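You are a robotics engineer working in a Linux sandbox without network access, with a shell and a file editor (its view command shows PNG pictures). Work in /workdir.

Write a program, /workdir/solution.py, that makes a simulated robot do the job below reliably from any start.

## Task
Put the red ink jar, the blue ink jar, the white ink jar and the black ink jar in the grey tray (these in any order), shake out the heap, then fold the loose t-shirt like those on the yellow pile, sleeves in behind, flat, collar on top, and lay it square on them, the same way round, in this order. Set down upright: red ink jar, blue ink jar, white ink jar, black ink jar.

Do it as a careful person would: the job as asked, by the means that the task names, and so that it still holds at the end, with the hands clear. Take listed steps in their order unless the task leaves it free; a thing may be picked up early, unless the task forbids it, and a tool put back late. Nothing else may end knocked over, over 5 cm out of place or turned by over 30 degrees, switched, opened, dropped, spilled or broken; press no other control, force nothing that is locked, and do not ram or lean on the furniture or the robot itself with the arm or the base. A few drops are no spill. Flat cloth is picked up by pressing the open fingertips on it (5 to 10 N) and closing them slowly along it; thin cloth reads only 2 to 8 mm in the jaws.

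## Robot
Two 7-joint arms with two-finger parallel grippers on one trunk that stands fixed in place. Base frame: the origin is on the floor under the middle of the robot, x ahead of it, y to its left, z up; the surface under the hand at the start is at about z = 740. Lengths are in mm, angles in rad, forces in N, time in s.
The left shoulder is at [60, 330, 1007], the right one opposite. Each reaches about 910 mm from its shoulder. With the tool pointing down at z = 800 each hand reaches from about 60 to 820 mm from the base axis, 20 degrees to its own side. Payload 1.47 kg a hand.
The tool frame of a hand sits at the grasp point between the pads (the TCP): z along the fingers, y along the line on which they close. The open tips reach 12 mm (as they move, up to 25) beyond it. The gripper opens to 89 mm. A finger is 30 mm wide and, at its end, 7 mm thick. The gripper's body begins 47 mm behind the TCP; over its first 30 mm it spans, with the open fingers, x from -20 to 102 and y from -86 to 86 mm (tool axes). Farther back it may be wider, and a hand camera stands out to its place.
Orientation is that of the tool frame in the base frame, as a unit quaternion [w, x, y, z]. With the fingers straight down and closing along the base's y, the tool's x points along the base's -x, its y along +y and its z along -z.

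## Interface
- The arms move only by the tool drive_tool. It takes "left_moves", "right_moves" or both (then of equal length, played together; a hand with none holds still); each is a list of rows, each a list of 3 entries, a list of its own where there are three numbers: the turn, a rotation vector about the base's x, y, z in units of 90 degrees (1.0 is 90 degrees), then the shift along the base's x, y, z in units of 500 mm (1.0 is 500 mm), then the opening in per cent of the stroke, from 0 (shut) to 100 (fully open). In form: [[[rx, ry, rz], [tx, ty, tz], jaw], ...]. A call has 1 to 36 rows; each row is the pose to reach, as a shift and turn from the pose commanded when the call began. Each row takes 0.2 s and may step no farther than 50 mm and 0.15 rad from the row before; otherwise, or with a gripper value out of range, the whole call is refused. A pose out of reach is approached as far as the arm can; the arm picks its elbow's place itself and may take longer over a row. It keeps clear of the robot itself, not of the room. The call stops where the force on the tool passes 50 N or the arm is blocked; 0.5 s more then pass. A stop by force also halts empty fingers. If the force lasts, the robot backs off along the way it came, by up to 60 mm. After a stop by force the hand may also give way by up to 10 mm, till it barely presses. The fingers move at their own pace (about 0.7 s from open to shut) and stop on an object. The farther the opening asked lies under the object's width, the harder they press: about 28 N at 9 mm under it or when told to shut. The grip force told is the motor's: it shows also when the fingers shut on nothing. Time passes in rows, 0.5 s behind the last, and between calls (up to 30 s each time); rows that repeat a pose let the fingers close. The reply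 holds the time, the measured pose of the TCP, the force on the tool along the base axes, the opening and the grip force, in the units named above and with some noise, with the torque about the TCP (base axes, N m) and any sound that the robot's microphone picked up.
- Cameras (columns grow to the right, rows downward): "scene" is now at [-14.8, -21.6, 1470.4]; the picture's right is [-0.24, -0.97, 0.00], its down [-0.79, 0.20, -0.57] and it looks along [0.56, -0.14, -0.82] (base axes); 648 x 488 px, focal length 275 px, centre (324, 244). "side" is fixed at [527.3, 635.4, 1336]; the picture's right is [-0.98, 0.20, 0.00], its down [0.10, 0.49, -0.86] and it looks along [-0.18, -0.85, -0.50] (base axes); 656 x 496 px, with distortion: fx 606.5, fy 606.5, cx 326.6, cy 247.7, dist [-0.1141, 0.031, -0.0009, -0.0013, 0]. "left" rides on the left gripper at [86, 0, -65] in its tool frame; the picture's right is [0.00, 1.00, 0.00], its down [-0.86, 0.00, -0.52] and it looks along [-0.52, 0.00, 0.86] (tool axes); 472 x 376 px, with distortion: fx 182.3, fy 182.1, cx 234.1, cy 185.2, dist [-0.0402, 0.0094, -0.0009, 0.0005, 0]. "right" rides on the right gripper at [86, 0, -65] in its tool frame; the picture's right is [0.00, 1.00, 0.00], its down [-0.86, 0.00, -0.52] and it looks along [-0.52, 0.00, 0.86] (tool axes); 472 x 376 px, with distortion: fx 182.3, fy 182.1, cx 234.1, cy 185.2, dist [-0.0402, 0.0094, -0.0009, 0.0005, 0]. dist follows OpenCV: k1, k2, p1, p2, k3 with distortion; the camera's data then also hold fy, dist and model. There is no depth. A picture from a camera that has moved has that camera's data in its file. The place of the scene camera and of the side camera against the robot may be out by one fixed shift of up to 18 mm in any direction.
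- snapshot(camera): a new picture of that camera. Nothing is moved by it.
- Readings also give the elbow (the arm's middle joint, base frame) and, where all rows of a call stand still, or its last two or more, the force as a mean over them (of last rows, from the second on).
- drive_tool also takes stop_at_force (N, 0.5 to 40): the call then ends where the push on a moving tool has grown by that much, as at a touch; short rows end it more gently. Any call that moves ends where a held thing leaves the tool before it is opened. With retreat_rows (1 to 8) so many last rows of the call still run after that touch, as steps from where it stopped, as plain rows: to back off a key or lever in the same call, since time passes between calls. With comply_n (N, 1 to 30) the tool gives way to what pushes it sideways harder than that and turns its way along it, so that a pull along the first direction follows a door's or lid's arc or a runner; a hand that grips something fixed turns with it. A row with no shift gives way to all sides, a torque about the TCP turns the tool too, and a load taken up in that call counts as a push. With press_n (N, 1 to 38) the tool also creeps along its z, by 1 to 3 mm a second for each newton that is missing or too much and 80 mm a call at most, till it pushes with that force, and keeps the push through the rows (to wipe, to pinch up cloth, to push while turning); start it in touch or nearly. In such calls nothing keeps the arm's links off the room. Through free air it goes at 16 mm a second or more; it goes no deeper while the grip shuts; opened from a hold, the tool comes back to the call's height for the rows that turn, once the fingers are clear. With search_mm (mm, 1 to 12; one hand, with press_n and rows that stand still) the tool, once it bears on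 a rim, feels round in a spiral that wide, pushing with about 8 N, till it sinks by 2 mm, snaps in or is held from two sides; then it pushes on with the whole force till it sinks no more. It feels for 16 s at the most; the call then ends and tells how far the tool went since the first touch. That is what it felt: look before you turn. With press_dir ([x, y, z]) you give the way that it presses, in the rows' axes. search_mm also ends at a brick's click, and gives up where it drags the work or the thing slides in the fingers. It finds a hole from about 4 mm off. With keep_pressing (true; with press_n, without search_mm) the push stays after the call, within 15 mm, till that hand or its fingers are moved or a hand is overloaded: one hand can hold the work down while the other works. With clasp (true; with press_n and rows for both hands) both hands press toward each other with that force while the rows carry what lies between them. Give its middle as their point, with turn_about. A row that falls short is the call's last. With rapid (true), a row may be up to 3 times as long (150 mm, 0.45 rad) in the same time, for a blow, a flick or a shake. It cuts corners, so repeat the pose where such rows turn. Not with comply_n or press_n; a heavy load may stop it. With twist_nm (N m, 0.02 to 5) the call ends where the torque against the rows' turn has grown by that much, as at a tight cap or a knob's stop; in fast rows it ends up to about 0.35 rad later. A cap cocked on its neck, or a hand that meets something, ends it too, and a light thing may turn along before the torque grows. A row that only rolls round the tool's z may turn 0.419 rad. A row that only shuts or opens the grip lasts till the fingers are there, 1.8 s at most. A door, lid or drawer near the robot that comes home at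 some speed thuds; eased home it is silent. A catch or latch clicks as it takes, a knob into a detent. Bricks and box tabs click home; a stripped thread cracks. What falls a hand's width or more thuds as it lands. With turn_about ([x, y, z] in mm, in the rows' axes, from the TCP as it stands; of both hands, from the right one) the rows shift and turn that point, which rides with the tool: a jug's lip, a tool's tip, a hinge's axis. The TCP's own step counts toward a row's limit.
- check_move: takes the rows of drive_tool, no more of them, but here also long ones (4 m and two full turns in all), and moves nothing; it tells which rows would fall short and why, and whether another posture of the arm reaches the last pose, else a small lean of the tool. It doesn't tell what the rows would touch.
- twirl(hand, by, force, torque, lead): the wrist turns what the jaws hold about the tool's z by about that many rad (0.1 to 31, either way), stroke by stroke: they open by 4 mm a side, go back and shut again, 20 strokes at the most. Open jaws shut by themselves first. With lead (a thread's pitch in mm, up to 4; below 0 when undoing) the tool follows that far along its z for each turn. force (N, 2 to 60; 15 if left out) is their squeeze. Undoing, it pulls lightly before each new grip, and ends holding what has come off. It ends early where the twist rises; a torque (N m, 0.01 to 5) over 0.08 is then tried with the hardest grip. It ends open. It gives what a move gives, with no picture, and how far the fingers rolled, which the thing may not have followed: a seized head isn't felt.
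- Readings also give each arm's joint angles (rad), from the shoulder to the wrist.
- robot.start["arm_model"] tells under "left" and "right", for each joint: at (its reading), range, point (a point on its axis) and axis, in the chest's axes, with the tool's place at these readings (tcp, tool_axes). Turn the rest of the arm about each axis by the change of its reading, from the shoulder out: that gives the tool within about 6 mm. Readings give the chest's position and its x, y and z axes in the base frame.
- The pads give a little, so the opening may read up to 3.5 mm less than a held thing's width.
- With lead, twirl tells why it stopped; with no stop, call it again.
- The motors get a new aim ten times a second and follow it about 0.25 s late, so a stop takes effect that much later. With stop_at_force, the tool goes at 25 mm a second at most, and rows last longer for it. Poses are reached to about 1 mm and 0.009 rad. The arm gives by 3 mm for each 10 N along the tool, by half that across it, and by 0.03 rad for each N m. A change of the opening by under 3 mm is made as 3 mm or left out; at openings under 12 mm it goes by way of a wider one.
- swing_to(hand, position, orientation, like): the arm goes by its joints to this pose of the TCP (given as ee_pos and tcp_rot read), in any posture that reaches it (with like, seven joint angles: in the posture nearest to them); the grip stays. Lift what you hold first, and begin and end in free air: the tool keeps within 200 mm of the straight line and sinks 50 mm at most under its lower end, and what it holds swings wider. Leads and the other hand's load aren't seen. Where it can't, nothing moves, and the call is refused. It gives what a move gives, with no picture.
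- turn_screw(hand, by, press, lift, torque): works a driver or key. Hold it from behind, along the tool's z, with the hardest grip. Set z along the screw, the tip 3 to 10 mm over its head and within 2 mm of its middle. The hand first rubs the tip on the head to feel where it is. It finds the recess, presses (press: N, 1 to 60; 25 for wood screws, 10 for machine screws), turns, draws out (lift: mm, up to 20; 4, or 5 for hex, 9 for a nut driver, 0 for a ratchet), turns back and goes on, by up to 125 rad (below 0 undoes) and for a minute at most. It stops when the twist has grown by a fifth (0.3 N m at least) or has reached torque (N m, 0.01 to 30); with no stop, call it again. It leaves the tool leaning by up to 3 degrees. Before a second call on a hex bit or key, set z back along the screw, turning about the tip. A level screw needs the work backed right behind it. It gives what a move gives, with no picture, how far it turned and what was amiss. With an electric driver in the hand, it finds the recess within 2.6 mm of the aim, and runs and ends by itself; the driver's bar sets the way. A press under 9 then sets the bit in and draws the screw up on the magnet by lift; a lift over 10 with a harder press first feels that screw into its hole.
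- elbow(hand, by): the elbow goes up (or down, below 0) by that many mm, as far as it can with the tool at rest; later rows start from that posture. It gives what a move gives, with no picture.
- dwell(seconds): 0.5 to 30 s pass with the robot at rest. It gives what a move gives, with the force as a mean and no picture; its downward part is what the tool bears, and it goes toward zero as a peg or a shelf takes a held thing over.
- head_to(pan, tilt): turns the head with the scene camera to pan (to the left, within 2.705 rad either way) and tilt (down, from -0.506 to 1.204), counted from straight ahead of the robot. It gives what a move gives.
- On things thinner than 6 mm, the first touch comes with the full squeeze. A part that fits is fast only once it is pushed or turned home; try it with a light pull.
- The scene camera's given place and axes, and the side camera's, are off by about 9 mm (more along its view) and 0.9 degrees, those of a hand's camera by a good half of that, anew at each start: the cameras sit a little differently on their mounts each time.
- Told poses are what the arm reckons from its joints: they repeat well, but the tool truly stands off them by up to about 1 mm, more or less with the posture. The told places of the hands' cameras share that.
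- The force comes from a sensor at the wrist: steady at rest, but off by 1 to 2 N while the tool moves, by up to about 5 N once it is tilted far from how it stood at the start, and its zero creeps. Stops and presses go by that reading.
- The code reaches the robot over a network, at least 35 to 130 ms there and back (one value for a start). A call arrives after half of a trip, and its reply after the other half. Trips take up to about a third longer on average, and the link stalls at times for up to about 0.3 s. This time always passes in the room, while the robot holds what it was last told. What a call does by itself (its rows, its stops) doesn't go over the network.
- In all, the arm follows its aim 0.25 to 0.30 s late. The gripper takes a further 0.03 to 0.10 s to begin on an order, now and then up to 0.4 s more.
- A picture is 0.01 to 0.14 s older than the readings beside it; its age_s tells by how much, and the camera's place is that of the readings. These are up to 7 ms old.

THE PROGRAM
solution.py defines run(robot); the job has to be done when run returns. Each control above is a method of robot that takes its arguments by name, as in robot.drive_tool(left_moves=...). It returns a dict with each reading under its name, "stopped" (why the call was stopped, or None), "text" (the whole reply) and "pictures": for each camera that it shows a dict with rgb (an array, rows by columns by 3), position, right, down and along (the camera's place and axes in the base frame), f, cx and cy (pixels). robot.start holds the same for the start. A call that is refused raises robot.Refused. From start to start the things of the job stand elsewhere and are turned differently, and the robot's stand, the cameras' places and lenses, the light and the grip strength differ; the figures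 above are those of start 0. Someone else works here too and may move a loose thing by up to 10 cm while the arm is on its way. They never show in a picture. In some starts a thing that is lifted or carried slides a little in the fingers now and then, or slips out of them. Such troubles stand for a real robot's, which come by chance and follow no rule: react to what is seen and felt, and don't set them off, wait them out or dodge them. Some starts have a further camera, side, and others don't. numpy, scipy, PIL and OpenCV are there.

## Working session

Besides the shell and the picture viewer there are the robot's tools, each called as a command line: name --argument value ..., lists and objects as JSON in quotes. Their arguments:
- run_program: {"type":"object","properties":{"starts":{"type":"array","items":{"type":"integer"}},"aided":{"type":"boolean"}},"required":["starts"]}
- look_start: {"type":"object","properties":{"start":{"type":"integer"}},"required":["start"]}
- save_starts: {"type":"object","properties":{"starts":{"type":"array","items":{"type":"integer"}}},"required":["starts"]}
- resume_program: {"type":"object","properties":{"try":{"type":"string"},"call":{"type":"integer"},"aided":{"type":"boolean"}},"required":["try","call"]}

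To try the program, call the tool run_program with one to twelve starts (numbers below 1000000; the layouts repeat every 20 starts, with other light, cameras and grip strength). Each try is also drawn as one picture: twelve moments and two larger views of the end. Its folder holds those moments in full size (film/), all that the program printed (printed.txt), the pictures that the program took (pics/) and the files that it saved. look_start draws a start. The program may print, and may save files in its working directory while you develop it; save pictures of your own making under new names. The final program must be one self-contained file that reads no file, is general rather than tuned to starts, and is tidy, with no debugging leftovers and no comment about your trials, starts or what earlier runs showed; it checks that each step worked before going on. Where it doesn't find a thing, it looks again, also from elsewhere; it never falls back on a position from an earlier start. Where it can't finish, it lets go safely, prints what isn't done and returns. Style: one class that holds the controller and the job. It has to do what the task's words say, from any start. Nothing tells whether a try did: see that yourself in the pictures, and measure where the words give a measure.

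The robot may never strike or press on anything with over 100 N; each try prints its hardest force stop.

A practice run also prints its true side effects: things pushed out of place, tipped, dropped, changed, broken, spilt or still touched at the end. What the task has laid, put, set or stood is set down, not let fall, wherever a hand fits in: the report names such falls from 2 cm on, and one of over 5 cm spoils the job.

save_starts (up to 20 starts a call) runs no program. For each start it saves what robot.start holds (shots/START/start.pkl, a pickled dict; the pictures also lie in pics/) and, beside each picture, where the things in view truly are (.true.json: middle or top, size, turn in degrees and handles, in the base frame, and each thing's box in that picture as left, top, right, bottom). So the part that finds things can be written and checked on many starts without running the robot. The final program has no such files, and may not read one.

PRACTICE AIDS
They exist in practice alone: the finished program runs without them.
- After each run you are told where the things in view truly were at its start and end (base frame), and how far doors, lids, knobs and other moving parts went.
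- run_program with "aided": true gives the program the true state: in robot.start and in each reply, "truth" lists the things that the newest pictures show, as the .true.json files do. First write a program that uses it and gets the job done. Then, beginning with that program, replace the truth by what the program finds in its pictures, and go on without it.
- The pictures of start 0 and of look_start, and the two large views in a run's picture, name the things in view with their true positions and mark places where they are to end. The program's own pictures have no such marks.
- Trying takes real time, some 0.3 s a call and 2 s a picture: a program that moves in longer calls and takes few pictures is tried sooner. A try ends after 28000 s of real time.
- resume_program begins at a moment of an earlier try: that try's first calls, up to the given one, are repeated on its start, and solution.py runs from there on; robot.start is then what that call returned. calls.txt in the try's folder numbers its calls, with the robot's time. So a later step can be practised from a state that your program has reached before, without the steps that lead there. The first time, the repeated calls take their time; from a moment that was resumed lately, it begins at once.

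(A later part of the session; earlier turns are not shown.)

run_program --starts '[0,1,3,4,6,7,9,13,14,16,18,19]' --aided true

```text
start 0: the program ran to its end; ended at 323 s after 228 calls; force stops 0; side effects: none; picture: runs/011_start0/film.png
truly, at the start (base frame, mm): red ink jar middle [425.0, -236.0, 774.0], turned -179.0 degrees; jar tray top [556.0, -273.0, 753.0], turned -89.0 degrees; blue ink jar middle [427.0, -316.0, 774.0], turned -139.0 degrees; white ink jar middle [353.0, -237.0, 774.0], turned -99.0 degrees; black ink jar middle [355.0, -317.0, 774.0], turned -59.0 degrees; yellow t-shirt middle [539.0, 93.0, 772.0], its own corners (two of the hem, then the upper outer ends) [[460.0, 89.0, 741.0], [532.0, 97.0, 741.0], [588.0, -5.0, 741.0], [484.0, 170.0, 741.0]], the middle of its top edge [623.0, 71.0, 745.0], 21% lying open; jar board middle [476.0, -275.0, 744.0], turned -89.0 degrees; grey tray middle [556.0, -273.0, 761.0], turned -89.0 degrees
truly, at the end (base frame, mm): red ink jar middle [588.0, -241.0, 778.0], turned -179.0 degrees; jar tray top [556.0, -273.0, 753.0], turned -89.0 degrees; blue ink jar middle [592.0, -316.0, 778.0], turned -139.0 degrees; white ink jar middle [353.0, -237.0, 774.0], turned -99.0 degrees; black ink jar middle [355.0, -317.0, 774.0], turned -59.0 degrees; yellow t-shirt middle [542.0, 144.0, 765.0], its own corners (two of the hem, then the upper outer ends) [[455.0, 140.0, 742.0], [525.0, 131.0, 742.0], [572.0, 25.0, 741.0], [496.0, 211.0, 741.0]], the middle of its top edge [626.0, 92.0, 748.0], 21% lying open; folded yellow t-shirt middle [509.0, 425.0, 771.0], turned -74.0 degrees; jar board middle [476.0, -275.0, 744.0], turned -89.0 degrees; grey tray middle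 [556.0, -273.0, 761.0], turned -89.0 degrees; folded yellow t-shirt middle [518.0, 437.0, 750.0], turned -77.0 degrees

start 1: the program ran to its end; ended at 355 s after 235 calls; force stops 0; side effects: none; picture: runs/011_start1/film.png
truly, at the start (base frame, mm): red ink jar middle [438.0, -223.0, 774.0], turned 175.0 degrees; jar tray top [564.0, -274.0, 753.0], turned -95.0 degrees; blue ink jar middle [431.0, -303.0, 774.0], turned -145.0 degrees; white ink jar middle [366.0, -217.0, 774.0], turned -105.0 degrees; black ink jar middle [359.0, -297.0, 774.0], turned -65.0 degrees; yellow t-shirt middle [539.0, 93.0, 772.0], its own corners (two of the hem, then the upper outer ends) [[460.0, 89.0, 741.0], [532.0, 97.0, 741.0], [588.0, -5.0, 741.0], [484.0, 170.0, 741.0]], the middle of its top edge [623.0, 71.0, 745.0], 21% lying open; jar board middle [484.0, -267.0, 744.0], turned -95.0 degrees; grey tray middle [564.0, -274.0, 761.0], turned -95.0 degrees
truly, at the end (base frame, mm): red ink jar middle [601.0, -244.0, 778.0], turned 175.0 degrees; jar tray top [564.0, -274.0, 753.0], turned -95.0 degrees; blue ink jar middle [596.0, -314.0, 778.0], turned -146.0 degrees; white ink jar middle [366.0, -217.0, 774.0], turned -105.0 degrees; black ink jar middle [359.0, -297.0, 774.0], turned -65.0 degrees; yellow t-shirt middle [546.0, 146.0, 766.0], its own corners (two of the hem, then the upper outer ends) [[458.0, 134.0, 742.0], [525.0, 131.0, 742.0], [583.0, 29.0, 741.0], [495.0, 209.0, 741.0]], the middle of its top edge [632.0, 100.0, 749.0], 21% lying open; folded yellow t-shirt middle [518.0, 420.0, 771.0], turned -59.0 degrees; jar board middle [484.0, -267.0, 744.0], turned -95.0 degrees; grey tray middle [564.0, -274.0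, 761.0], turned -95.0 degrees; folded yellow t-shirt middle [523.0, 424.0, 750.0], turned -62.0 degrees

start 3: the program ran to its end; ended at 304 s after 202 calls; force stops 0; side effects: none; picture: runs/011_start3/film.png
truly, at the start (base frame, mm): red ink jar middle [442.0, -215.0, 774.0], turned 174.0 degrees; jar tray top [568.0, -267.0, 753.0], turned -96.0 degrees; blue ink jar middle [434.0, -294.0, 774.0], turned -146.0 degrees; white ink jar middle [371.0, -207.0, 774.0], turned -106.0 degrees; black ink jar middle [363.0, -287.0, 774.0], turned -66.0 degrees; yellow t-shirt middle [539.0, 93.0, 772.0], its own corners (two of the hem, then the upper outer ends) [[460.0, 89.0, 741.0], [532.0, 97.0, 741.0], [588.0, -5.0, 741.0], [484.0, 170.0, 741.0]], the middle of its top edge [623.0, 71.0, 745.0], 21% lying open; jar board middle [488.0, -259.0, 744.0], turned -96.0 degrees; grey tray middle [568.0, -267.0, 761.0], turned -96.0 degrees; folded yellow t-shirt middle [486.0, 422.0, 771.0], turned -78.0 degrees; folded yellow t-shirt middle [497.0, 434.0, 750.0], turned -81.0 degrees
truly, at the end (base frame, mm): red ink jar middle [605.0, -235.0, 778.0], turned 174.0 degrees; jar tray top [568.0, -267.0, 753.0], turned -96.0 degrees; blue ink jar middle [598.0, -304.0, 778.0], turned -146.0 degrees; white ink jar middle [535.0, -230.0, 778.0], turned -106.0 degrees; black ink jar middle [528.0, -297.0, 778.0], turned -66.0 degrees; yellow t-shirt middle [539.0, 125.0, 767.0], its own corners (two of the hem, then the upper outer ends) [[457.0, 124.0, 742.0], [528.0, 110.0, 741.0], [575.0, 6.0, 741.0], [500.0, 201.0, 741.0]], the middle of its top edge [618.0, 72.0, 745.0], 21% lying open; folded yellow t-shirt middle [486.0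, 422.0, 771.0], turned -78.0 degrees; jar board middle [488.0, -259.0, 744.0], turned -96.0 degrees; folded yellow t-shirt middle [497.0, 434.0, 750.0], turned -81.0 degrees; grey tray middle [568.0, -267.0, 761.0], turned -96.0 degrees

start 4: the program ran to its end; ended at 302 s after 206 calls; force stops 0; side effects: none; picture: runs/011_start4/film.png
truly, at the start (base frame, mm): red ink jar middle [450.0, -224.0, 774.0], turned -156.0 degrees; jar tray top [585.0, -207.0, 753.0], turned -66.0 degrees; blue ink jar middle [483.0, -297.0, 774.0], turned -116.0 degrees; white ink jar middle [385.0, -254.0, 774.0], turned -76.0 degrees; black ink jar middle [418.0, -327.0, 774.0], turned -36.0 degrees; yellow t-shirt middle [533.0, 75.0, 772.0], its own corners (two of the hem, then the upper outer ends) [[612.0, 80.0, 741.0], [540.0, 71.0, 741.0], [484.0, 173.0, 741.0], [588.0, -2.0, 741.0]], the middle of its top edge [449.0, 97.0, 745.0], 20% lying open; grey tray middle [585.0, -207.0, 761.0], turned -66.0 degrees; jar board middle [512.0, -240.0, 744.0], turned -66.0 degrees
truly, at the end (base frame, mm): red ink jar middle [603.0, -157.0, 778.0], turned -156.0 degrees; jar tray top [585.0, -207.0, 753.0], turned -66.0 degrees; blue ink jar middle [633.0, -221.0, 778.0], turned -116.0 degrees; white ink jar middle [540.0, -188.0, 778.0], turned -76.0 degrees; black ink jar middle [571.0, -251.0, 778.0], turned -36.0 degrees; yellow t-shirt middle [538.0, 125.0, 764.0], its own corners (two of the hem, then the upper outer ends) [[616.0, 94.0, 741.0], [535.0, 113.0, 741.0], [487.0, 207.0, 741.0], [587.0, 1.0, 741.0]], the middle of its top edge [436.0, 135.0, 742.0], 26% lying open; folded yellow t-shirt middle [494.0, 436.0, 771.0],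 turned -100.0 degrees; jar board middle [512.0, -240.0, 744.0], turned -66.0 degrees; folded yellow t-shirt middle [504.0, 433.0, 750.0], turned -103.0 degrees; grey tray middle [585.0, -207.0, 761.0], turned -66.0 degrees

start 6: the program ran to its end; ended at 308 s after 209 calls; force stops 0; side effects: none; picture: runs/011_start6/film.png
truly, at the start (base frame, mm): red ink jar middle [443.0, -209.0, 774.0], turned 170.0 degrees; jar tray top [564.0, -271.0, 753.0], turned -100.0 degrees; blue ink jar middle [429.0, -288.0, 774.0], turned -150.0 degrees; white ink jar middle [372.0, -196.0, 774.0], turned -110.0 degrees; black ink jar middle [358.0, -275.0, 774.0], turned -70.0 degrees; yellow t-shirt middle [533.0, 75.0, 772.0], its own corners (two of the hem, then the upper outer ends) [[612.0, 79.0, 741.0], [540.0, 71.0, 741.0], [484.0, 173.0, 741.0], [588.0, -2.0, 741.0]], the middle of its top edge [449.0, 97.0, 745.0], 20% lying open; jar board middle [485.0, -257.0, 744.0], turned -100.0 degrees; grey tray middle [564.0, -271.0, 761.0], turned -100.0 degrees
truly, at the end (base frame, mm): red ink jar middle [604.0, -240.0, 778.0], turned 170.0 degrees; jar tray top [564.0, -271.0, 753.0], turned -100.0 degrees; blue ink jar middle [595.0, -308.0, 778.0], turned -150.0 degrees; white ink jar middle [536.0, -231.0, 778.0], turned -110.0 degrees; black ink jar middle [525.0, -298.0, 778.0], turned -70.0 degrees; yellow t-shirt middle [542.0, 128.0, 765.0], its own corners (two of the hem, then the upper outer ends) [[620.0, 99.0, 741.0], [541.0, 123.0, 741.0], [495.0, 219.0, 741.0], [582.0, 4.0, 741.0]], the middle of its top edge [448.0, 142.0, 744.0], 25% lying open; folded yellow t-shirt middle [487.0, 422.0, 771.0], turned -98.0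 degrees; jar board middle [485.0, -257.0, 744.0], turned -100.0 degrees; grey tray middle [564.0, -271.0, 761.0], turned -100.0 degrees; folded yellow t-shirt middle [497.0, 419.0, 750.0], turned -100.0 degrees

start 7: the program ran to its end; ended at 291 s after 199 calls; force stops 0; side effects: none; picture: runs/011_start7/film.png
truly, at the start (base frame, mm): red ink jar middle [437.0, -247.0, 774.0], turned -178.0 degrees; jar tray top [569.0, -283.0, 753.0], turned -88.0 degrees; blue ink jar middle [440.0, -327.0, 774.0], turned -138.0 degrees; white ink jar middle [365.0, -249.0, 774.0], turned -98.0 degrees; black ink jar middle [368.0, -329.0, 774.0], turned -58.0 degrees; yellow t-shirt middle [533.0, 75.0, 772.0], its own corners (two of the hem, then the upper outer ends) [[612.0, 80.0, 741.0], [540.0, 71.0, 741.0], [484.0, 173.0, 741.0], [588.0, -2.0, 741.0]], the middle of its top edge [449.0, 97.0, 745.0], 20% lying open; jar board middle [489.0, -285.0, 744.0], turned -88.0 degrees; grey tray middle [569.0, -283.0, 761.0], turned -88.0 degrees
truly, at the end (base frame, mm): red ink jar middle [602.0, -247.0, 778.0], turned -178.0 degrees; jar tray top [569.0, -283.0, 753.0], turned -88.0 degrees; blue ink jar middle [605.0, -317.0, 778.0], turned -138.0 degrees; white ink jar middle [531.0, -249.0, 778.0], turned -99.0 degrees; black ink jar middle [535.0, -320.0, 778.0], turned -58.0 degrees; yellow t-shirt middle [539.0, 131.0, 765.0], its own corners (two of the hem, then the upper outer ends) [[619.0, 96.0, 741.0], [542.0, 120.0, 741.0], [493.0, 221.0, 741.0], [579.0, 3.0, 741.0]], the middle of its top edge [439.0, 139.0, 743.0], 26% lying open; folded yellow t-shirt middle [491.0, 432.0, 771.0], turned -73.0 degrees; jar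 board middle [489.0, -285.0, 744.0], turned -88.0 degrees; grey tray middle [569.0, -283.0, 761.0], turned -88.0 degrees; folded yellow t-shirt middle [500.0, 443.0, 750.0], turned -76.0 degrees

start 9: the program ran to its end; ended at 309 s after 214 calls; force stops 0; side effects: none; picture: runs/011_start9/film.png
truly, at the start (base frame, mm): red ink jar middle [395.0, -291.0, 774.0], turned -174.0 degrees; jar tray top [528.0, -317.0, 753.0], turned -84.0 degrees; blue ink jar middle [403.0, -370.0, 774.0], turned -134.0 degrees; white ink jar middle [323.0, -298.0, 774.0], turned -94.0 degrees; black ink jar middle [332.0, -378.0, 774.0], turned -54.0 degrees; yellow t-shirt middle [483.0, 25.0, 772.0], its own corners (two of the hem, then the upper outer ends) [[562.0, 30.0, 741.0], [490.0, 21.0, 741.0], [434.0, 123.0, 741.0], [538.0, -52.0, 741.0]], the middle of its top edge [399.0, 47.0, 745.0], 20% lying open; jar board middle [449.0, -326.0, 744.0], turned -84.0 degrees; grey tray middle [528.0, -317.0, 761.0], turned -84.0 degrees
truly, at the end (base frame, mm): red ink jar middle [559.0, -277.0, 778.0], turned -174.0 degrees; jar tray top [529.0, -317.0, 753.0], turned -84.0 degrees; blue ink jar middle [562.0, -356.0, 778.0], turned -139.0 degrees; white ink jar middle [489.0, -286.0, 778.0], turned -96.0 degrees; black ink jar middle [496.0, -353.0, 778.0], turned -55.0 degrees; yellow t-shirt middle [481.0, 64.0, 764.0], its own corners (two of the hem, then the upper outer ends) [[566.0, 39.0, 741.0], [487.0, 66.0, 742.0], [428.0, 149.0, 741.0], [537.0, -51.0, 741.0]], the middle of its top edge [382.0, 64.0, 745.0], 25% lying open; folded yellow t-shirt middle [443.0, 375.0, 771.0], turned -87.0 degrees; folded yellow t-shirt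 middle [455.0, 382.0, 750.0], turned -89.0 degrees; grey tray middle [529.0, -317.0, 761.0], turned -84.0 degrees; jar board middle [449.0, -326.0, 744.0], turned -84.0 degrees; striped hand towel middle [773.0, 463.0, 757.0], its own corners [[722.0, 362.0, 743.0], [702.0, 505.0, 741.0], [814.0, 498.0, 791.0], [842.0, 423.0, 741.0]], 36% lying open

start 13: the program ran to its end; ended at 296 s after 205 calls; force stops 0; side effects: none; picture: runs/011_start13/film.png
truly, at the start (base frame, mm): red ink jar middle [435.0, -222.0, 774.0], turned 178.0 degrees; jar tray top [563.0, -268.0, 753.0], turned -92.0 degrees; blue ink jar middle [432.0, -302.0, 774.0], turned -142.0 degrees; white ink jar middle [363.0, -219.0, 774.0], turned -102.0 degrees; black ink jar middle [360.0, -299.0, 774.0], turned -62.0 degrees; yellow t-shirt middle [533.0, 75.0, 772.0], its own corners (two of the hem, then the upper outer ends) [[612.0, 80.0, 741.0], [540.0, 71.0, 741.0], [484.0, 173.0, 741.0], [588.0, -2.0, 741.0]], the middle of its top edge [449.0, 97.0, 745.0], 20% lying open; jar board middle [483.0, -264.0, 744.0], turned -92.0 degrees; grey tray middle [563.0, -268.0, 761.0], turned -92.0 degrees
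truly, at the end (base frame, mm): red ink jar middle [600.0, -237.0, 778.0], turned 177.0 degrees; jar tray top [563.0, -268.0, 753.0], turned -92.0 degrees; blue ink jar middle [593.0, -310.0, 778.0], turned -142.0 degrees; white ink jar middle [528.0, -231.0, 778.0], turned -102.0 degrees; black ink jar middle [525.0, -301.0, 778.0], turned -63.0 degrees; yellow t-shirt middle [541.0, 122.0, 765.0], its own corners (two of the hem, then the upper outer ends) [[624.0, 99.0, 741.0], [544.0, 118.0, 741.0], [485.0, 218.0, 741.0], [590.0, 3.0, 741.0]], the middle of its top edge [444.0, 126.0, 744.0], 25% lying open; folded yellow t-shirt middle [499.0, 409.0, 771.0], turned -98.0 degrees; jar board middle [483.0, -264.0, 744.0], turned -92.0 degrees; grey tray middle [563.0, -268.0, 761.0], turned -92.0 degrees; folded yellow t-shirt middle [509.0, 405.0, 750.0], turned -100.0 degrees

start 14: the program ran to its end; ended at 315 s after 233 calls; force stops 0; side effects: none; picture: runs/011_start14/film.png
truly, at the start (base frame, mm): red ink jar middle [446.0, -252.0, 774.0], turned -178.0 degrees; jar tray top [578.0, -287.0, 753.0], turned -88.0 degrees; blue ink jar middle [449.0, -332.0, 774.0], turned -138.0 degrees; white ink jar middle [374.0, -254.0, 774.0], turned -98.0 degrees; black ink jar middle [377.0, -334.0, 774.0], turned -58.0 degrees; yellow t-shirt middle [533.0, 75.0, 772.0], its own corners (two of the hem, then the upper outer ends) [[612.0, 80.0, 741.0], [540.0, 71.0, 741.0], [484.0, 173.0, 741.0], [588.0, -2.0, 741.0]], the middle of its top edge [449.0, 97.0, 745.0], 20% lying open; jar board middle [498.0, -290.0, 744.0], turned -88.0 degrees; grey tray middle [578.0, -287.0, 761.0], turned -88.0 degrees; folded yellow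 t-shirt middle [496.0, 413.0, 771.0], turned -78.0 degrees; folded yellow t-shirt middle [507.0, 425.0, 750.0], turned -81.0 degrees
truly, at the end (base frame, mm): red ink jar middle [611.0, -255.0, 778.0], turned -178.0 degrees; jar tray top [578.0, -287.0, 753.0], turned -88.0 degrees; blue ink jar middle [618.0, -324.0, 778.0], turned -138.0 degrees; white ink jar middle [374.0, -254.0, 774.0], turned -98.0 degrees; black ink jar middle [377.0, -334.0, 774.0], turned -58.0 degrees; yellow t-shirt middle [539.0, 130.0, 765.0], its own corners (two of the hem, then the upper outer ends) [[623.0, 103.0, 741.0], [542.0, 127.0, 741.0], [490.0, 230.0, 741.0], [584.0, 4.0, 741.0]], the middle of its top edge [439.0, 130.0, 745.0], 27% lying open; folded yellow t-shirt middle [496.0, 413.0, 771.0], turned -78.0 degrees; jar board middle [498.0, -290.0, 744.0], turned -88.0 degrees; folded yellow t-shirt middle [507.0, 425.0, 750.0], turned -81.0 degrees; grey tray middle [578.0, -287.0, 761.0], turned -88.0 degrees

start 16: the program ran to its end; ended at 309 s after 201 calls; force stops 0; side effects: none; picture: runs/011_start16/film.png
truly, at the start (base frame, mm): red ink jar middle [450.0, -195.0, 774.0], turned -177.0 degrees; jar tray top [582.0, -228.0, 753.0], turned -87.0 degrees; blue ink jar middle [454.0, -275.0, 774.0], turned -137.0 degrees; white ink jar middle [378.0, -199.0, 774.0], turned -97.0 degrees; black ink jar middle [382.0, -279.0, 774.0], turned -57.0 degrees; yellow t-shirt middle [539.0, 93.0, 772.0], its own corners (two of the hem, then the upper outer ends) [[460.0, 89.0, 741.0], [532.0, 97.0, 741.0], [588.0, -5.0, 741.0], [484.0, 170.0, 741.0]], the middle of its top edge [623.0, 71.0, 745.0], 21% lying open; jar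 board middle [502.0, -232.0, 744.0], turned -87.0 degrees; grey tray middle [582.0, -228.0, 761.0], turned -87.0 degrees
truly, at the end (base frame, mm): red ink jar middle [617.0, -188.0, 778.0], turned -176.0 degrees; jar tray top [582.0, -228.0, 753.0], turned -87.0 degrees; blue ink jar middle [620.0, -260.0, 778.0], turned -137.0 degrees; white ink jar middle [546.0, -195.0, 778.0], turned -97.0 degrees; black ink jar middle [550.0, -263.0, 778.0], turned -57.0 degrees; yellow t-shirt middle [541.0, 131.0, 766.0], its own corners (two of the hem, then the upper outer ends) [[459.0, 127.0, 742.0], [524.0, 118.0, 742.0], [574.0, 11.0, 741.0], [498.0, 202.0, 741.0]], the middle of its top edge [621.0, 77.0, 747.0], 20% lying open; folded yellow t-shirt middle [498.0, 410.0, 771.0], turned -82.0 degrees; jar board middle [502.0, -232.0, 744.0], turned -87.0 degrees; folded yellow t-shirt middle [510.0, 421.0, 750.0], turned -84.0 degrees; grey tray middle [582.0, -228.0, 761.0], turned -87.0 degrees

start 18: the program ran to its end; ended at 331 s after 231 calls; force stops 0; side effects: none; picture: runs/011_start18/film.png
truly, at the start (base frame, mm): red ink jar middle [429.0, -246.0, 774.0], turned 179.0 degrees; jar tray top [558.0, -289.0, 753.0], turned -91.0 degrees; blue ink jar middle [427.0, -326.0, 774.0], turned -141.0 degrees; white ink jar middle [357.0, -244.0, 774.0], turned -101.0 degrees; black ink jar middle [355.0, -324.0, 774.0], turned -61.0 degrees; yellow t-shirt middle [539.0, 93.0, 772.0], its own corners (two of the hem, then the upper outer ends) [[460.0, 89.0, 741.0], [532.0, 97.0, 741.0], [588.0, -5.0, 741.0], [484.0, 170.0, 741.0]], the middle of its top edge [623.0, 71.0, 745.0], 21% lying open; jar board middle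 [478.0, -287.0, 744.0], turned -91.0 degrees; grey tray middle [558.0, -289.0, 761.0], turned -91.0 degrees
truly, at the end (base frame, mm): red ink jar middle [595.0, -254.0, 778.0], turned 178.0 degrees; jar tray top [558.0, -289.0, 753.0], turned -91.0 degrees; blue ink jar middle [593.0, -323.0, 778.0], turned -142.0 degrees; white ink jar middle [357.0, -244.0, 774.0], turned -101.0 degrees; black ink jar middle [355.0, -324.0, 774.0], turned -61.0 degrees; yellow t-shirt middle [541.0, 130.0, 766.0], its own corners (two of the hem, then the upper outer ends) [[456.0, 124.0, 742.0], [531.0, 117.0, 741.0], [575.0, 13.0, 741.0], [493.0, 197.0, 741.0]], the middle of its top edge [625.0, 82.0, 748.0], 21% lying open; folded yellow t-shirt middle [504.0, 405.0, 771.0], turned -101.0 degrees; jar board middle [478.0, -287.0, 744.0], turned -91.0 degrees; folded yellow t-shirt middle [514.0, 403.0, 750.0], turned -103.0 degrees; grey tray middle [558.0, -289.0, 761.0], turned -91.0 degrees

start 19: the program ran to its end; ended at 327 s after 233 calls; force stops 0; side effects: none; picture: runs/011_start19/film.png
truly, at the start (base frame, mm): red ink jar middle [449.0, -207.0, 774.0], turned -174.0 degrees; jar tray top [582.0, -233.0, 753.0], turned -84.0 degrees; blue ink jar middle [457.0, -286.0, 774.0], turned -134.0 degrees; white ink jar middle [377.0, -214.0, 774.0], turned -94.0 degrees; black ink jar middle [386.0, -294.0, 774.0], turned -54.0 degrees; yellow t-shirt middle [533.0, 75.0, 772.0], its own corners (two of the hem, then the upper outer ends) [[612.0, 80.0, 741.0], [540.0, 71.0, 741.0], [484.0, 173.0, 741.0], [588.0, -2.0, 741.0]], the middle of its top edge [449.0, 97.0, 745.0], 20% lying open; jar board middle [503.0, -241.0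, 744.0], turned -84.0 degrees; grey tray middle [582.0, -233.0, 761.0], turned -84.0 degrees
truly, at the end (base frame, mm): red ink jar middle [611.0, -194.0, 778.0], turned -174.0 degrees; jar tray top [582.0, -233.0, 753.0], turned -84.0 degrees; blue ink jar middle [620.0, -262.0, 778.0], turned -134.0 degrees; white ink jar middle [377.0, -214.0, 774.0], turned -94.0 degrees; black ink jar middle [386.0, -294.0, 774.0], turned -54.0 degrees; yellow t-shirt middle [540.0, 125.0, 766.0], its own corners (two of the hem, then the upper outer ends) [[622.0, 101.0, 741.0], [542.0, 122.0, 741.0], [486.0, 217.0, 741.0], [586.0, 3.0, 741.0]], the middle of its top edge [442.0, 129.0, 744.0], 25% lying open; folded yellow t-shirt middle [494.0, 410.0, 771.0], turned -95.0 degrees; jar board middle [503.0, -241.0, 744.0], turned -84.0 degrees; folded yellow t-shirt middle [504.0, 408.0, 750.0], turned -98.0 degrees; grey tray middle [582.0, -233.0, 761.0], turned -84.0 degrees
```

```bash
cd /workdir; ls; ls runs | tail -15; wc -l src/*.py dev/*.py; cat dev/params.py
```

```text
__pycache__
dev
old
pics
runs
shots
solution.py
src
start0
010_start7
010_start8
010_start9
011_start0
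011_start1
011_start13
011_start14
011_start16
011_start18
011_start19
011_start3
011_start4
011_start6
011_start7
011_start9
  202 src/a_head.py
  175 src/b_vision.py
  151 src/c_jars.py
   73 src/d_pile.py
  234 src/e_shake.py
  165 src/f_fold.py
   61 dev/base0.py
  119 dev/base1.py
   30 dev/cam.py
    4 dev/ed.py
   74 dev/exp.py
   85 dev/hook.py
   40 dev/kin.py
   29 dev/mock.py
   13 dev/mont.py
    2 dev/params.py
   16 dev/seq.py
   16 dev/stages.py
   40 dev/t_jars.py
    6 dev/t_mock.py
    7 dev/view.py
   21 dev/x.py
 1563 total
PARAMS = {k: dict(dry='B' if k in (4,6,7,9,11,13,14,19) else 'A') for k in range(20)}
```

```bash
cd /workdir; cat src/a_head.py src/b_vision.py
```

```text
"""Put four ink jars in the tray, shake out a t-shirt, fold it and lay it on the pile.

Lengths are in mm and angles in degrees, in the robot's base frame.  A pose is the
array [x, y, z, yaw, lean_x, lean_y, jaw]: the TCP, the turn about the vertical (at 180
the fingers close along y and the camera is on the far side), how far the fingers lean
from straight down toward +x and +y, and the opening.
"""
import cv2
import numpy as np
from scipy.optimize import least_squares
from scipy.spatial.transform import Rotation

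HANDS = ("left", "right")
SIDE = {"left": 1, "right": -1}
TABLE_GUESS = 740.0
JAW_OPEN = 89.0
FAST = 140.0
PIXEL = 1.5
SHOULDER = (60.0, 330.0, 1007.0)
TIP_TO_WRIST = 272.0
WRIST_OFFSET = 76.0
REACH = 632.0

JAR_COLOURS = ("red", "blue", "white", "black")
JAR_RADIUS = 21.0
LID_HEIGHT = 60.0
TRAY_HALF = 75.0
TRAY_FLOOR = 13.0
TRAY_RIM = 34.0
SLOT_OFFSET = 35.0

HEM_WIDTH = (280.0, 350.0)
SHIRT_LENGTH = (400.0, 450.0)
SLEEVE_REACH = 245.0
BITE = 18.0


class Job:
    """The controller of both arms, the perception and the steps of the job."""

    def __init__(self, robot):
        self.robot = robot
        self.state = dict(robot.start)
        self.aim = {hand: self.measured(hand, 0.0, JAW_OPEN) for hand in HANDS}
        self.table = dict.fromkeys(HANDS, TABLE_GUESS)
        self.mount = {hand: np.zeros(6) for hand in HANDS}
        self.grip_yaw = dict.fromkeys(HANDS, 180.0)
        self.pile = None
        self.lane = None
        self.tray_side = np.zeros((0, 2))

    # ------------------------------------------------------------------ geometry

    @staticmethod
    def unit(vector):
        return np.asarray(vector, float) / np.linalg.norm(vector)

    @staticmethod
    def heading(angle):
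        return np.array([np.cos(np.radians(angle)), np.sin(np.radians(angle))])

    @staticmethod
    def bearing(vector):
        return np.degrees(np.arctan2(vector[1], vector[0]))

    @staticmethod
    def left_of(vector):
        return np.array([-vector[1], vector[0]])

    @staticmethod
    def orientation(yaw, lean_x, lean_y):
        lean = Rotation.from_rotvec([lean_y, -lean_x, 0], degrees=True)
        return lean * Rotation.from_euler("yz", [180, yaw], degrees=True)

    @staticmethod
    def tip_length(jaw):
        """How far the fingertips reach beyond the TCP at an opening."""
        return np.interp(jaw, [0, 15, 30, 45, 60, 75, 89], [25.2, 25.7, 25.4, 24.1, 21.4, 17.6, 12.7])

    def yaw_along(self, direction, near):
        """The yaw nearest to `near` at which the fingers close along a direction."""
        return near + (self.bearing(direction) - near + 180) % 180 - 90

    @staticmethod
    def pose(x, y, z, yaw=180.0, lean=(0, 0), jaw=0.0):
        return np.array([x, y, z, yaw, *lean, jaw], float)

    def tips_at(self, hand, xy, height, yaw, lean=(0, 0), jaw=0.0):
        """The pose with the fingertips over xy and their lowest corner at a height over the table."""
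        axes = self.orientation(yaw, *lean).as_matrix()
        reach = axes[:, 2] * self.tip_length(jaw)
        corner = abs(axes[2, 0]) * 13 + abs(axes[2, 1]) * (jaw / 2 + 5)
        return self.pose(*(xy - reach[:2]), self.table[hand] + height + corner - reach[2], yaw, lean, jaw)

    def tips(self, hand):
        """Where a hand's fingertips are: their xy, and their lowest corner's height over the table."""
        aim = self.aim[hand]
        offset = aim[:3] - self.tips_at(hand, np.zeros(2), 0, aim[3], aim[4:6], aim[6])[:3]
        return offset[:2], offset[2]

    @staticmethod
    def shoulder(hand):
        return np.multiply(SHOULDER, [1, SIDE[hand], 1])

    def reaches(self, hand, xy, height, lean):
        """Whether an arm is long enough to put its fingertips at a place with a lean."""
        fingers = self.orientation(0, *lean).apply([0, 0, 1])
        wrist = np.array([*xy, self.table[hand] + height]) - TIP_TO_WRIST * fingers - self.shoulder(hand)
        return np.hypot(wrist @ fingers, np.linalg.norm(np.cross(wrist, fingers)) - WRIST_OFFSET) < REACH

    def reach_lean(self, hand, xy, height=0.0, lean=(0, 0), line=None, most=50):
        """A lean, added to as far as the arm needs it to reach a place: along a line, or away from the shoulder."""
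        offset = xy - self.shoulder(hand)[:2]
        line = self.unit(offset) if line is None else line * np.sign(line @ offset)
        leans = [lean + line * more for more in range(most + 1)]
        return next((each for each in leans if self.reaches(hand, xy, height, each)), leans[-1])

    def shifted(self, hand, dx=0.0, dy=0.0, dz=0.0, jaw=None):
        pose = self.aim[hand] + [dx, dy, dz, 0, 0, 0, 0]
        if jaw is not None:
            pose[6] = jaw
        return pose

    # -------------------------------------------------------------------- motion

    def measured(self, hand, near_yaw, jaw):
        w, x, y, z = self.state[f"{hand}_tcp_rot"]
        turn = Rotation.from_quat([x, y, z, w])
        fingers = turn.apply([0, 0, 1])
        level = max(np.hypot(*fingers[:2]), 1e-9)
        lean = fingers[:2] / level * np.degrees(np.arctan2(level, -fingers[2]))
        yaw = -(self.orientation(0, *lean).inv() * turn).as_rotvec(degrees=True)[2]
        return self.pose(*self.state[f"{hand}_ee_pos"], near_yaw + (yaw - near_yaw + 180) % 360 - 180, lean, jaw)

    def move(self, paths, step=45.0, **options):
        """Drive the hands together through their lists of poses; True if they got to the end."""
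        rapid = step > 50
        turn_step = 22.0 if rapid else 7.5
        tracks = {hand: [self.aim[hand]] for hand in paths}
        for goals in zip(*paths.values()):
            legs = {hand: goal - tracks[hand][-1] for hand, goal in zip(paths, goals)}
            rows = max(max(np.linalg.norm(leg[:3]) / step, np.linalg.norm(leg[3:6]) / turn_step)
                       for leg in legs.values())
            rows = max(1, int(np.ceil(rows - 1e-6)))
            for hand, leg in legs.items():
                tracks[hand] += list(tracks[hand][-1] + np.outer(np.arange(1, rows + 1) / rows, leg))
        if rapid:
            options["rapid"] = True
        length = len(next(iter(tracks.values())))
        return all(self.play({hand: track[first:first + 36] for hand, track in tracks.items()}, options)
                   for first in range(1, length, 36))

    def play(self, tracks, options):
        moves = {}
        for hand, track in tracks.items():
            undo = self.orientation(*self.aim[hand][3:6]).inv()
            moves[f"{hand}_moves"] = [[((self.orientation(*pose[3:6]) * undo).as_rotvec() / (np.pi / 2)).tolist(),
                                       ((pose[:3] - self.aim[hand][:3]) / 500).tolist(),
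                                       float(np.clip(100 * pose[6] / JAW_OPEN, 0, 100))] for pose in track]
        self.state.update(self.robot.drive_tool(**moves, **options))
        now = {hand: self.measured(hand, (self.aim[hand][3] + track[-1][3]) / 2, track[-1][6])
               for hand, track in tracks.items()}
        arrived = not self.state["stopped"] and all(
            np.linalg.norm(now[hand][:3] - track[-1][:3]) < 13 and np.linalg.norm(now[hand][3:6] - track[-1][3:6]) < 6
            for hand, track in tracks.items())
        for hand, track in tracks.items():
            self.aim[hand] = track[-1].copy() if arrived else now[hand]
        return arrived

    def opening(self, hand):
        return self.state[f"{hand}_opening"]

    def raise_elbows(self):
        """Bring an elbow that has wandered to a side back up, where it is clear of the wall and the other arm."""
        for hand in HANDS:
            aside = self.left_of(self.unit(self.aim[hand][:2] - self.shoulder(hand)[:2]))
            if abs((self.state[f"{hand}_elbow"] - self.shoulder(hand))[:2] @ aside) > 60:
                self.state.update(self.robot.elbow(hand=hand, by=200))

    def rest_pose(self, hand):
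        return self.pose(470, 45 + SIDE[hand] * 295, self.table[hand] + 260, jaw=self.aim[hand][6])

    def travel(self, **goals):
        """Take the hands up clear of the things on the table, and then to their goals or else to rest."""
        for _ in range(2):
            self.raise_elbows()
            if self.move({hand: [self.shifted(hand, dz=max(0, self.table[hand] + 120 - self.aim[hand][2])),
                                 goals.get(hand, self.rest_pose(hand))] for hand in HANDS}, FAST):
                self.raise_elbows()
                return True
        return False

    def touch(self, hand, xy, expected):
        """Feel with the shut fingers for a surface at about a height over the table; its z, or None."""
        if not self.travel(**{hand: self.tips_at(hand, xy, max(expected + 60, 100), 180)}):
            return None
        self.move({hand: [self.tips_at(hand, xy, expected + 22, 180)]}, 20)
        touched = not self.move({hand: [self.shifted(hand, dz=-45)]}, 3, stop_at_force=3)
        z = self.aim[hand][2] - self.tip_length(0) + 0.1 * self.state[f"{hand}_ft_force"][2]
        self.move({hand: [self.shifted(hand, dz=40)]})
        return z if touched else None

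    # -------------------------------------------------------------------- vision

    def snapshot(self, camera):
        reply = self.robot.snapshot(camera=camera)
        self.state.update(reply)
        picture = dict(reply["pictures"][camera], mount=self.mount.get(camera, np.zeros(6)))
        picture["free"] = np.ones(picture["rgb"].shape[:2], np.uint8)
        if camera in HANDS:
            self.mask_gripper(picture, camera)
        return picture

    def mask_gripper(self, picture, hand):
        """Mark the pixels that the hand's own fingers and body may cover."""
        gap = self.opening(hand) / 2
        tip = self.tip_length(2 * gap) + 6
        parts = [[(x, side * y, z) for x in (-18, 18)
                  for y, z in ((gap - 5, tip), (gap + 13, tip), (gap - 5, -30), (gap + 24, -30))] for side in (1, -1)]
        parts.append([(x, y, z) for x in (-20, 24) for y in (-90, 90) for z in (-30, -50)])
        pose = self.measured(hand, 0, 0)
        for part in parts:
            pixels = self.project(picture, pose[:3] + self.orientation(*pose[3:6]).apply(part))
            cv2.fillConvexPoly(picture["free"], cv2.convexHull(pixels.astype(np.int32)), 0)

    def viewpoint(self, hand, xy, height, yaw=180.0, lean=(0, 0)):
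        """The pose that has a hand's camera over xy at a height over the table."""
        offset = self.orientation(yaw, *lean).apply([86, 0, -65])
        return self.pose(*(np.array([*xy, self.table[hand] + height]) - offset), yaw, lean, JAW_OPEN)

    def look_from(self, hand, pose):
        """Take a picture from a pose, with the other hand out of the way."""
        if self.travel(**{hand: pose}):
            self.move({hand: [pose]})
        return self.snapshot(hand)

    @staticmethod
    def camera_frame(picture):
        """A camera's place and axes (as rows), with the correction of its mount."""
        axes = np.array([picture["right"], picture["down"], picture["along"]], float)
        shift, turn = picture["mount"][:3], picture["mount"][3:]
        return picture["position"] + shift @ axes, Rotation.from_rotvec(turn, degrees=True).as_matrix() @ axes

    def project(self, picture, points):
        place, axes = self.camera_frame(picture)
        local = (points - place) @ axes.T
        depth = np.maximum(local[..., 2], 1e-3)
        x, y = np.clip(local[..., 0] / depth, -3, 3), np.clip(local[..., 1] / depth, -3, 3)
        k1, k2, p1, p2, k3 = picture.get("dist", np.zeros(5))
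        r2 = x * x + y * y
        gain = 1 + r2 * (k1 + r2 * (k2 + r2 * k3))
        x, y = x * gain + 2 * p1 * x * y + p2 * (r2 + 2 * x * x), y * gain + p1 * (r2 + 2 * y * y) + 2 * p2 * x * y
        return np.stack([picture["f"] * x + picture["cx"], picture.get("fy", picture["f"]) * y + picture["cy"]], -1)

    def top_view(self, picture, z, centre, half):
        """Resample a picture on a level plane.  Returns the colours, scaled so that the table's grey is 1,
        where they are valid, and the base xy of each cell; columns run along x and rows along y."""
        ticks = np.arange(-half, half + PIXEL / 2, PIXEL)
        xy = np.stack(np.meshgrid(centre[0] + ticks, centre[1] + ticks), -1)
        pixels = self.project(picture, np.dstack([xy, np.full(xy.shape[:2], z)])).astype(np.float32)
        valid = cv2.remap(picture["free"], pixels, None, cv2.INTER_NEAREST) > 0
        rgb = cv2.remap(np.asarray(picture["rgb"], np.float32), pixels, None, cv2.INTER_LINEAR,
                        borderMode=cv2.BORDER_REPLICATE)
        rgb = cv2.GaussianBlur(rgb, (0, 0), 0.8)
        greyish = valid & (np.ptp(rgb, axis=-1) < 0.33 * rgb.max(-1)) & (rgb.max(-1) > 70)
        return rgb / (np.median(rgb[greyish], 0) if greyish.any() else 120), valid, xy

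    @staticmethod
    def disc(radius):
        size = 2 * int(round(radius / PIXEL)) + 1
        return cv2.getStructuringElement(cv2.MORPH_ELLIPSE, (size, size))

    @staticmethod
    def colour_masks(rgb):
        """Where a top view is yellow, red, blue, white or black."""
        red, green, blue = np.moveaxis(rgb, -1, 0)
        high, low = rgb.max(-1), rgb.min(-1)
        return {
            "yellow": (green - blue > 0.41 * green + 0.03) & (green > 0.58 * red) & (red > 0.95 * green),
            "red": (red > 1.7 * green + 0.06) & (red > 1.5 * blue + 0.06),
            "blue": (blue > 1.25 * red + 0.04) & (blue > 1.06 * green),
            "white": (low > 1.4) & (high - low < 0.25 * high),
            "grey": (0.75 < low) & (high < 1.25) & (high - low < 0.15),
            "black": (0.22 < high) & (high < 0.58) & (high - low < 0.35 * high + 0.03),
        }

    def cloth_pieces(self, picture, z, centre, half, leave_out=None):
        """The pieces of yellow cloth in a picture, largest first, each with its outline and its print."""
        rgb, valid, xy = self.top_view(picture, z, centre, half)
        masks = self.colour_masks(rgb)
        cloth = (masks["yellow"] & valid).astype(np.uint8)
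        if leave_out is not None:
            cv2.fillConvexPoly(cloth, np.round((leave_out - xy[0, 0]) / PIXEL).astype(np.int32), 0)
        cloth = cv2.morphologyEx(cloth, cv2.MORPH_OPEN, self.disc(4))
        hulls = np.zeros_like(cloth)
        for contour in cv2.findContours(cloth, cv2.RETR_EXTERNAL, cv2.CHAIN_APPROX_SIMPLE)[0]:
            cv2.fillConvexPoly(hulls, cv2.convexHull(contour), 1)
        printed = (masks["white"] | masks["red"] | masks["blue"]) & valid & (hulls > 0)
        cloth = cv2.morphologyEx(cloth | printed, cv2.MORPH_CLOSE, self.disc(3))
        pieces = []
        for contour in cv2.findContours(cloth, cv2.RETR_EXTERNAL, cv2.CHAIN_APPROX_NONE)[0]:
            area = cv2.contourArea(contour, oriented=True) * PIXEL ** 2
            if abs(area) < 8000:
                continue
            inside = cv2.drawContours(np.zeros_like(cloth), [contour], 0, 1, cv2.FILLED) > 0
            cells = contour[::1 if area > 0 else -1, 0]
            piece = {"outline": xy[cells[:, 1], cells[:, 0]], "area": abs(area), "centre": xy[inside].mean(0),
                     "cut": not valid[cv2.dilate(inside.astype(np.uint8), self.disc(3)) > 0].all(),
                     "print": xy[inside & printed]}
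            for colour in ("red", "blue"):
                piece[colour] = xy[inside & masks[colour]]
            pieces.append(piece)
        return sorted(pieces, key=lambda piece: -piece["area"])

    def calibrate(self, hand, centre, z, find_marks):
        """Correct a hand camera's mount from several views of two marks that lie at a known height near a place."""
        self.mount[hand] = np.zeros(6)
        pictures, pixels, points = [], [], None
        for yaw, offset, height, lean in ((90, (-60, -50), 200, (0, -12)), (135, (130, -40), 270, (0, 0)),
                                          (180, (-40, 110), 230, (22, 0)), (225, (150, 20), 280, (0, 0)),
                                          (270, (-40, 100), 210, (0, -5))):
            pose = self.viewpoint(hand, centre + offset, z - self.table[hand] + height, yaw, lean)
            picture = self.look_from(hand, pose)
            marks = find_marks(picture)
            if marks is not None:
                points = np.c_[marks, [z, z]]
                pictures.append(picture)
                pixels.append(self.project(picture, points))
        if len(pictures) < 4:
            return False

        def misfit(values):
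            mount, marks = values[:6], np.c_[values[6:10].reshape(2, 2), [values[10]] * 2]
            errors = [self.project(dict(picture, mount=mount), marks) - seen for picture, seen in zip(pictures, pixels)]
            return np.r_[np.ravel(errors) / 0.4, mount / [4, 4, 4, 0.4, 0.4, 0.4], (values[10] - z) / 2]

        fit = least_squares(misfit, np.r_[np.zeros(6), points[:, :2].ravel(), z])
        self.log('  calib', hand, len(pictures), round(z, 1), fit.x.round(2), np.abs(fit.fun).max().round(2))
        if np.abs(fit.fun).max() > 6:
            return False
        self.mount[hand] = fit.x[:6]
        return True

    def feel_table(self):
        """Touch a bare place of the table to learn its height as each arm reckons it."""
        for spot in ((520, 60), (620, 0), (450, 150)):
            picture = self.look_from("left", self.viewpoint("left", spot, 500, lean=(11, 0)))
            rgb, valid, xy = self.top_view(picture, TABLE_GUESS, spot, 400)
            bare = cv2.morphologyEx((self.colour_masks(rgb)["grey"] & valid).astype(np.uint8), cv2.MORPH_CLOSE, self.disc(3))
            room = cv2.distanceTransform(bare, cv2.DIST_L2, 5) * PIXEL
            for hand in HANDS:
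                room *= np.linalg.norm(xy - self.shoulder(hand)[:2], axis=-1) < 680
            if room.max() > 35:
                heights = {hand: self.touch(hand, xy.reshape(-1, 2)[room.argmax()], 0) for hand in HANDS}
                if all(heights.values()) and np.ptp(list(heights.values())) < 3:
                    self.table = heights
                    return True
        return False

    @staticmethod
    def profile(outline, origin, along, across, first, last):
        """For stations every 5 mm along an axis: the station and the outline's least and greatest offset."""
        stations, offsets = (outline - origin) @ along, (outline - origin) @ across
        rows = []
        for station in np.arange(first, last + 1, 5.0):
            near = offsets[np.abs(stations - station) < 1.5]
            if len(near):
                rows.append([station, near.min(), near.max()])
        return np.array(rows).reshape(-1, 3).T

    @staticmethod
    def fit_line(stations, offsets):
        """Slope and intercept of a line, little swayed by outliers."""
        fit = least_squares(lambda line: line[0] * stations + line[1] - offsets, [0, np.median(offsets)],
                            loss="cauchy", f_scale=2.0)
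        return fit.x
```

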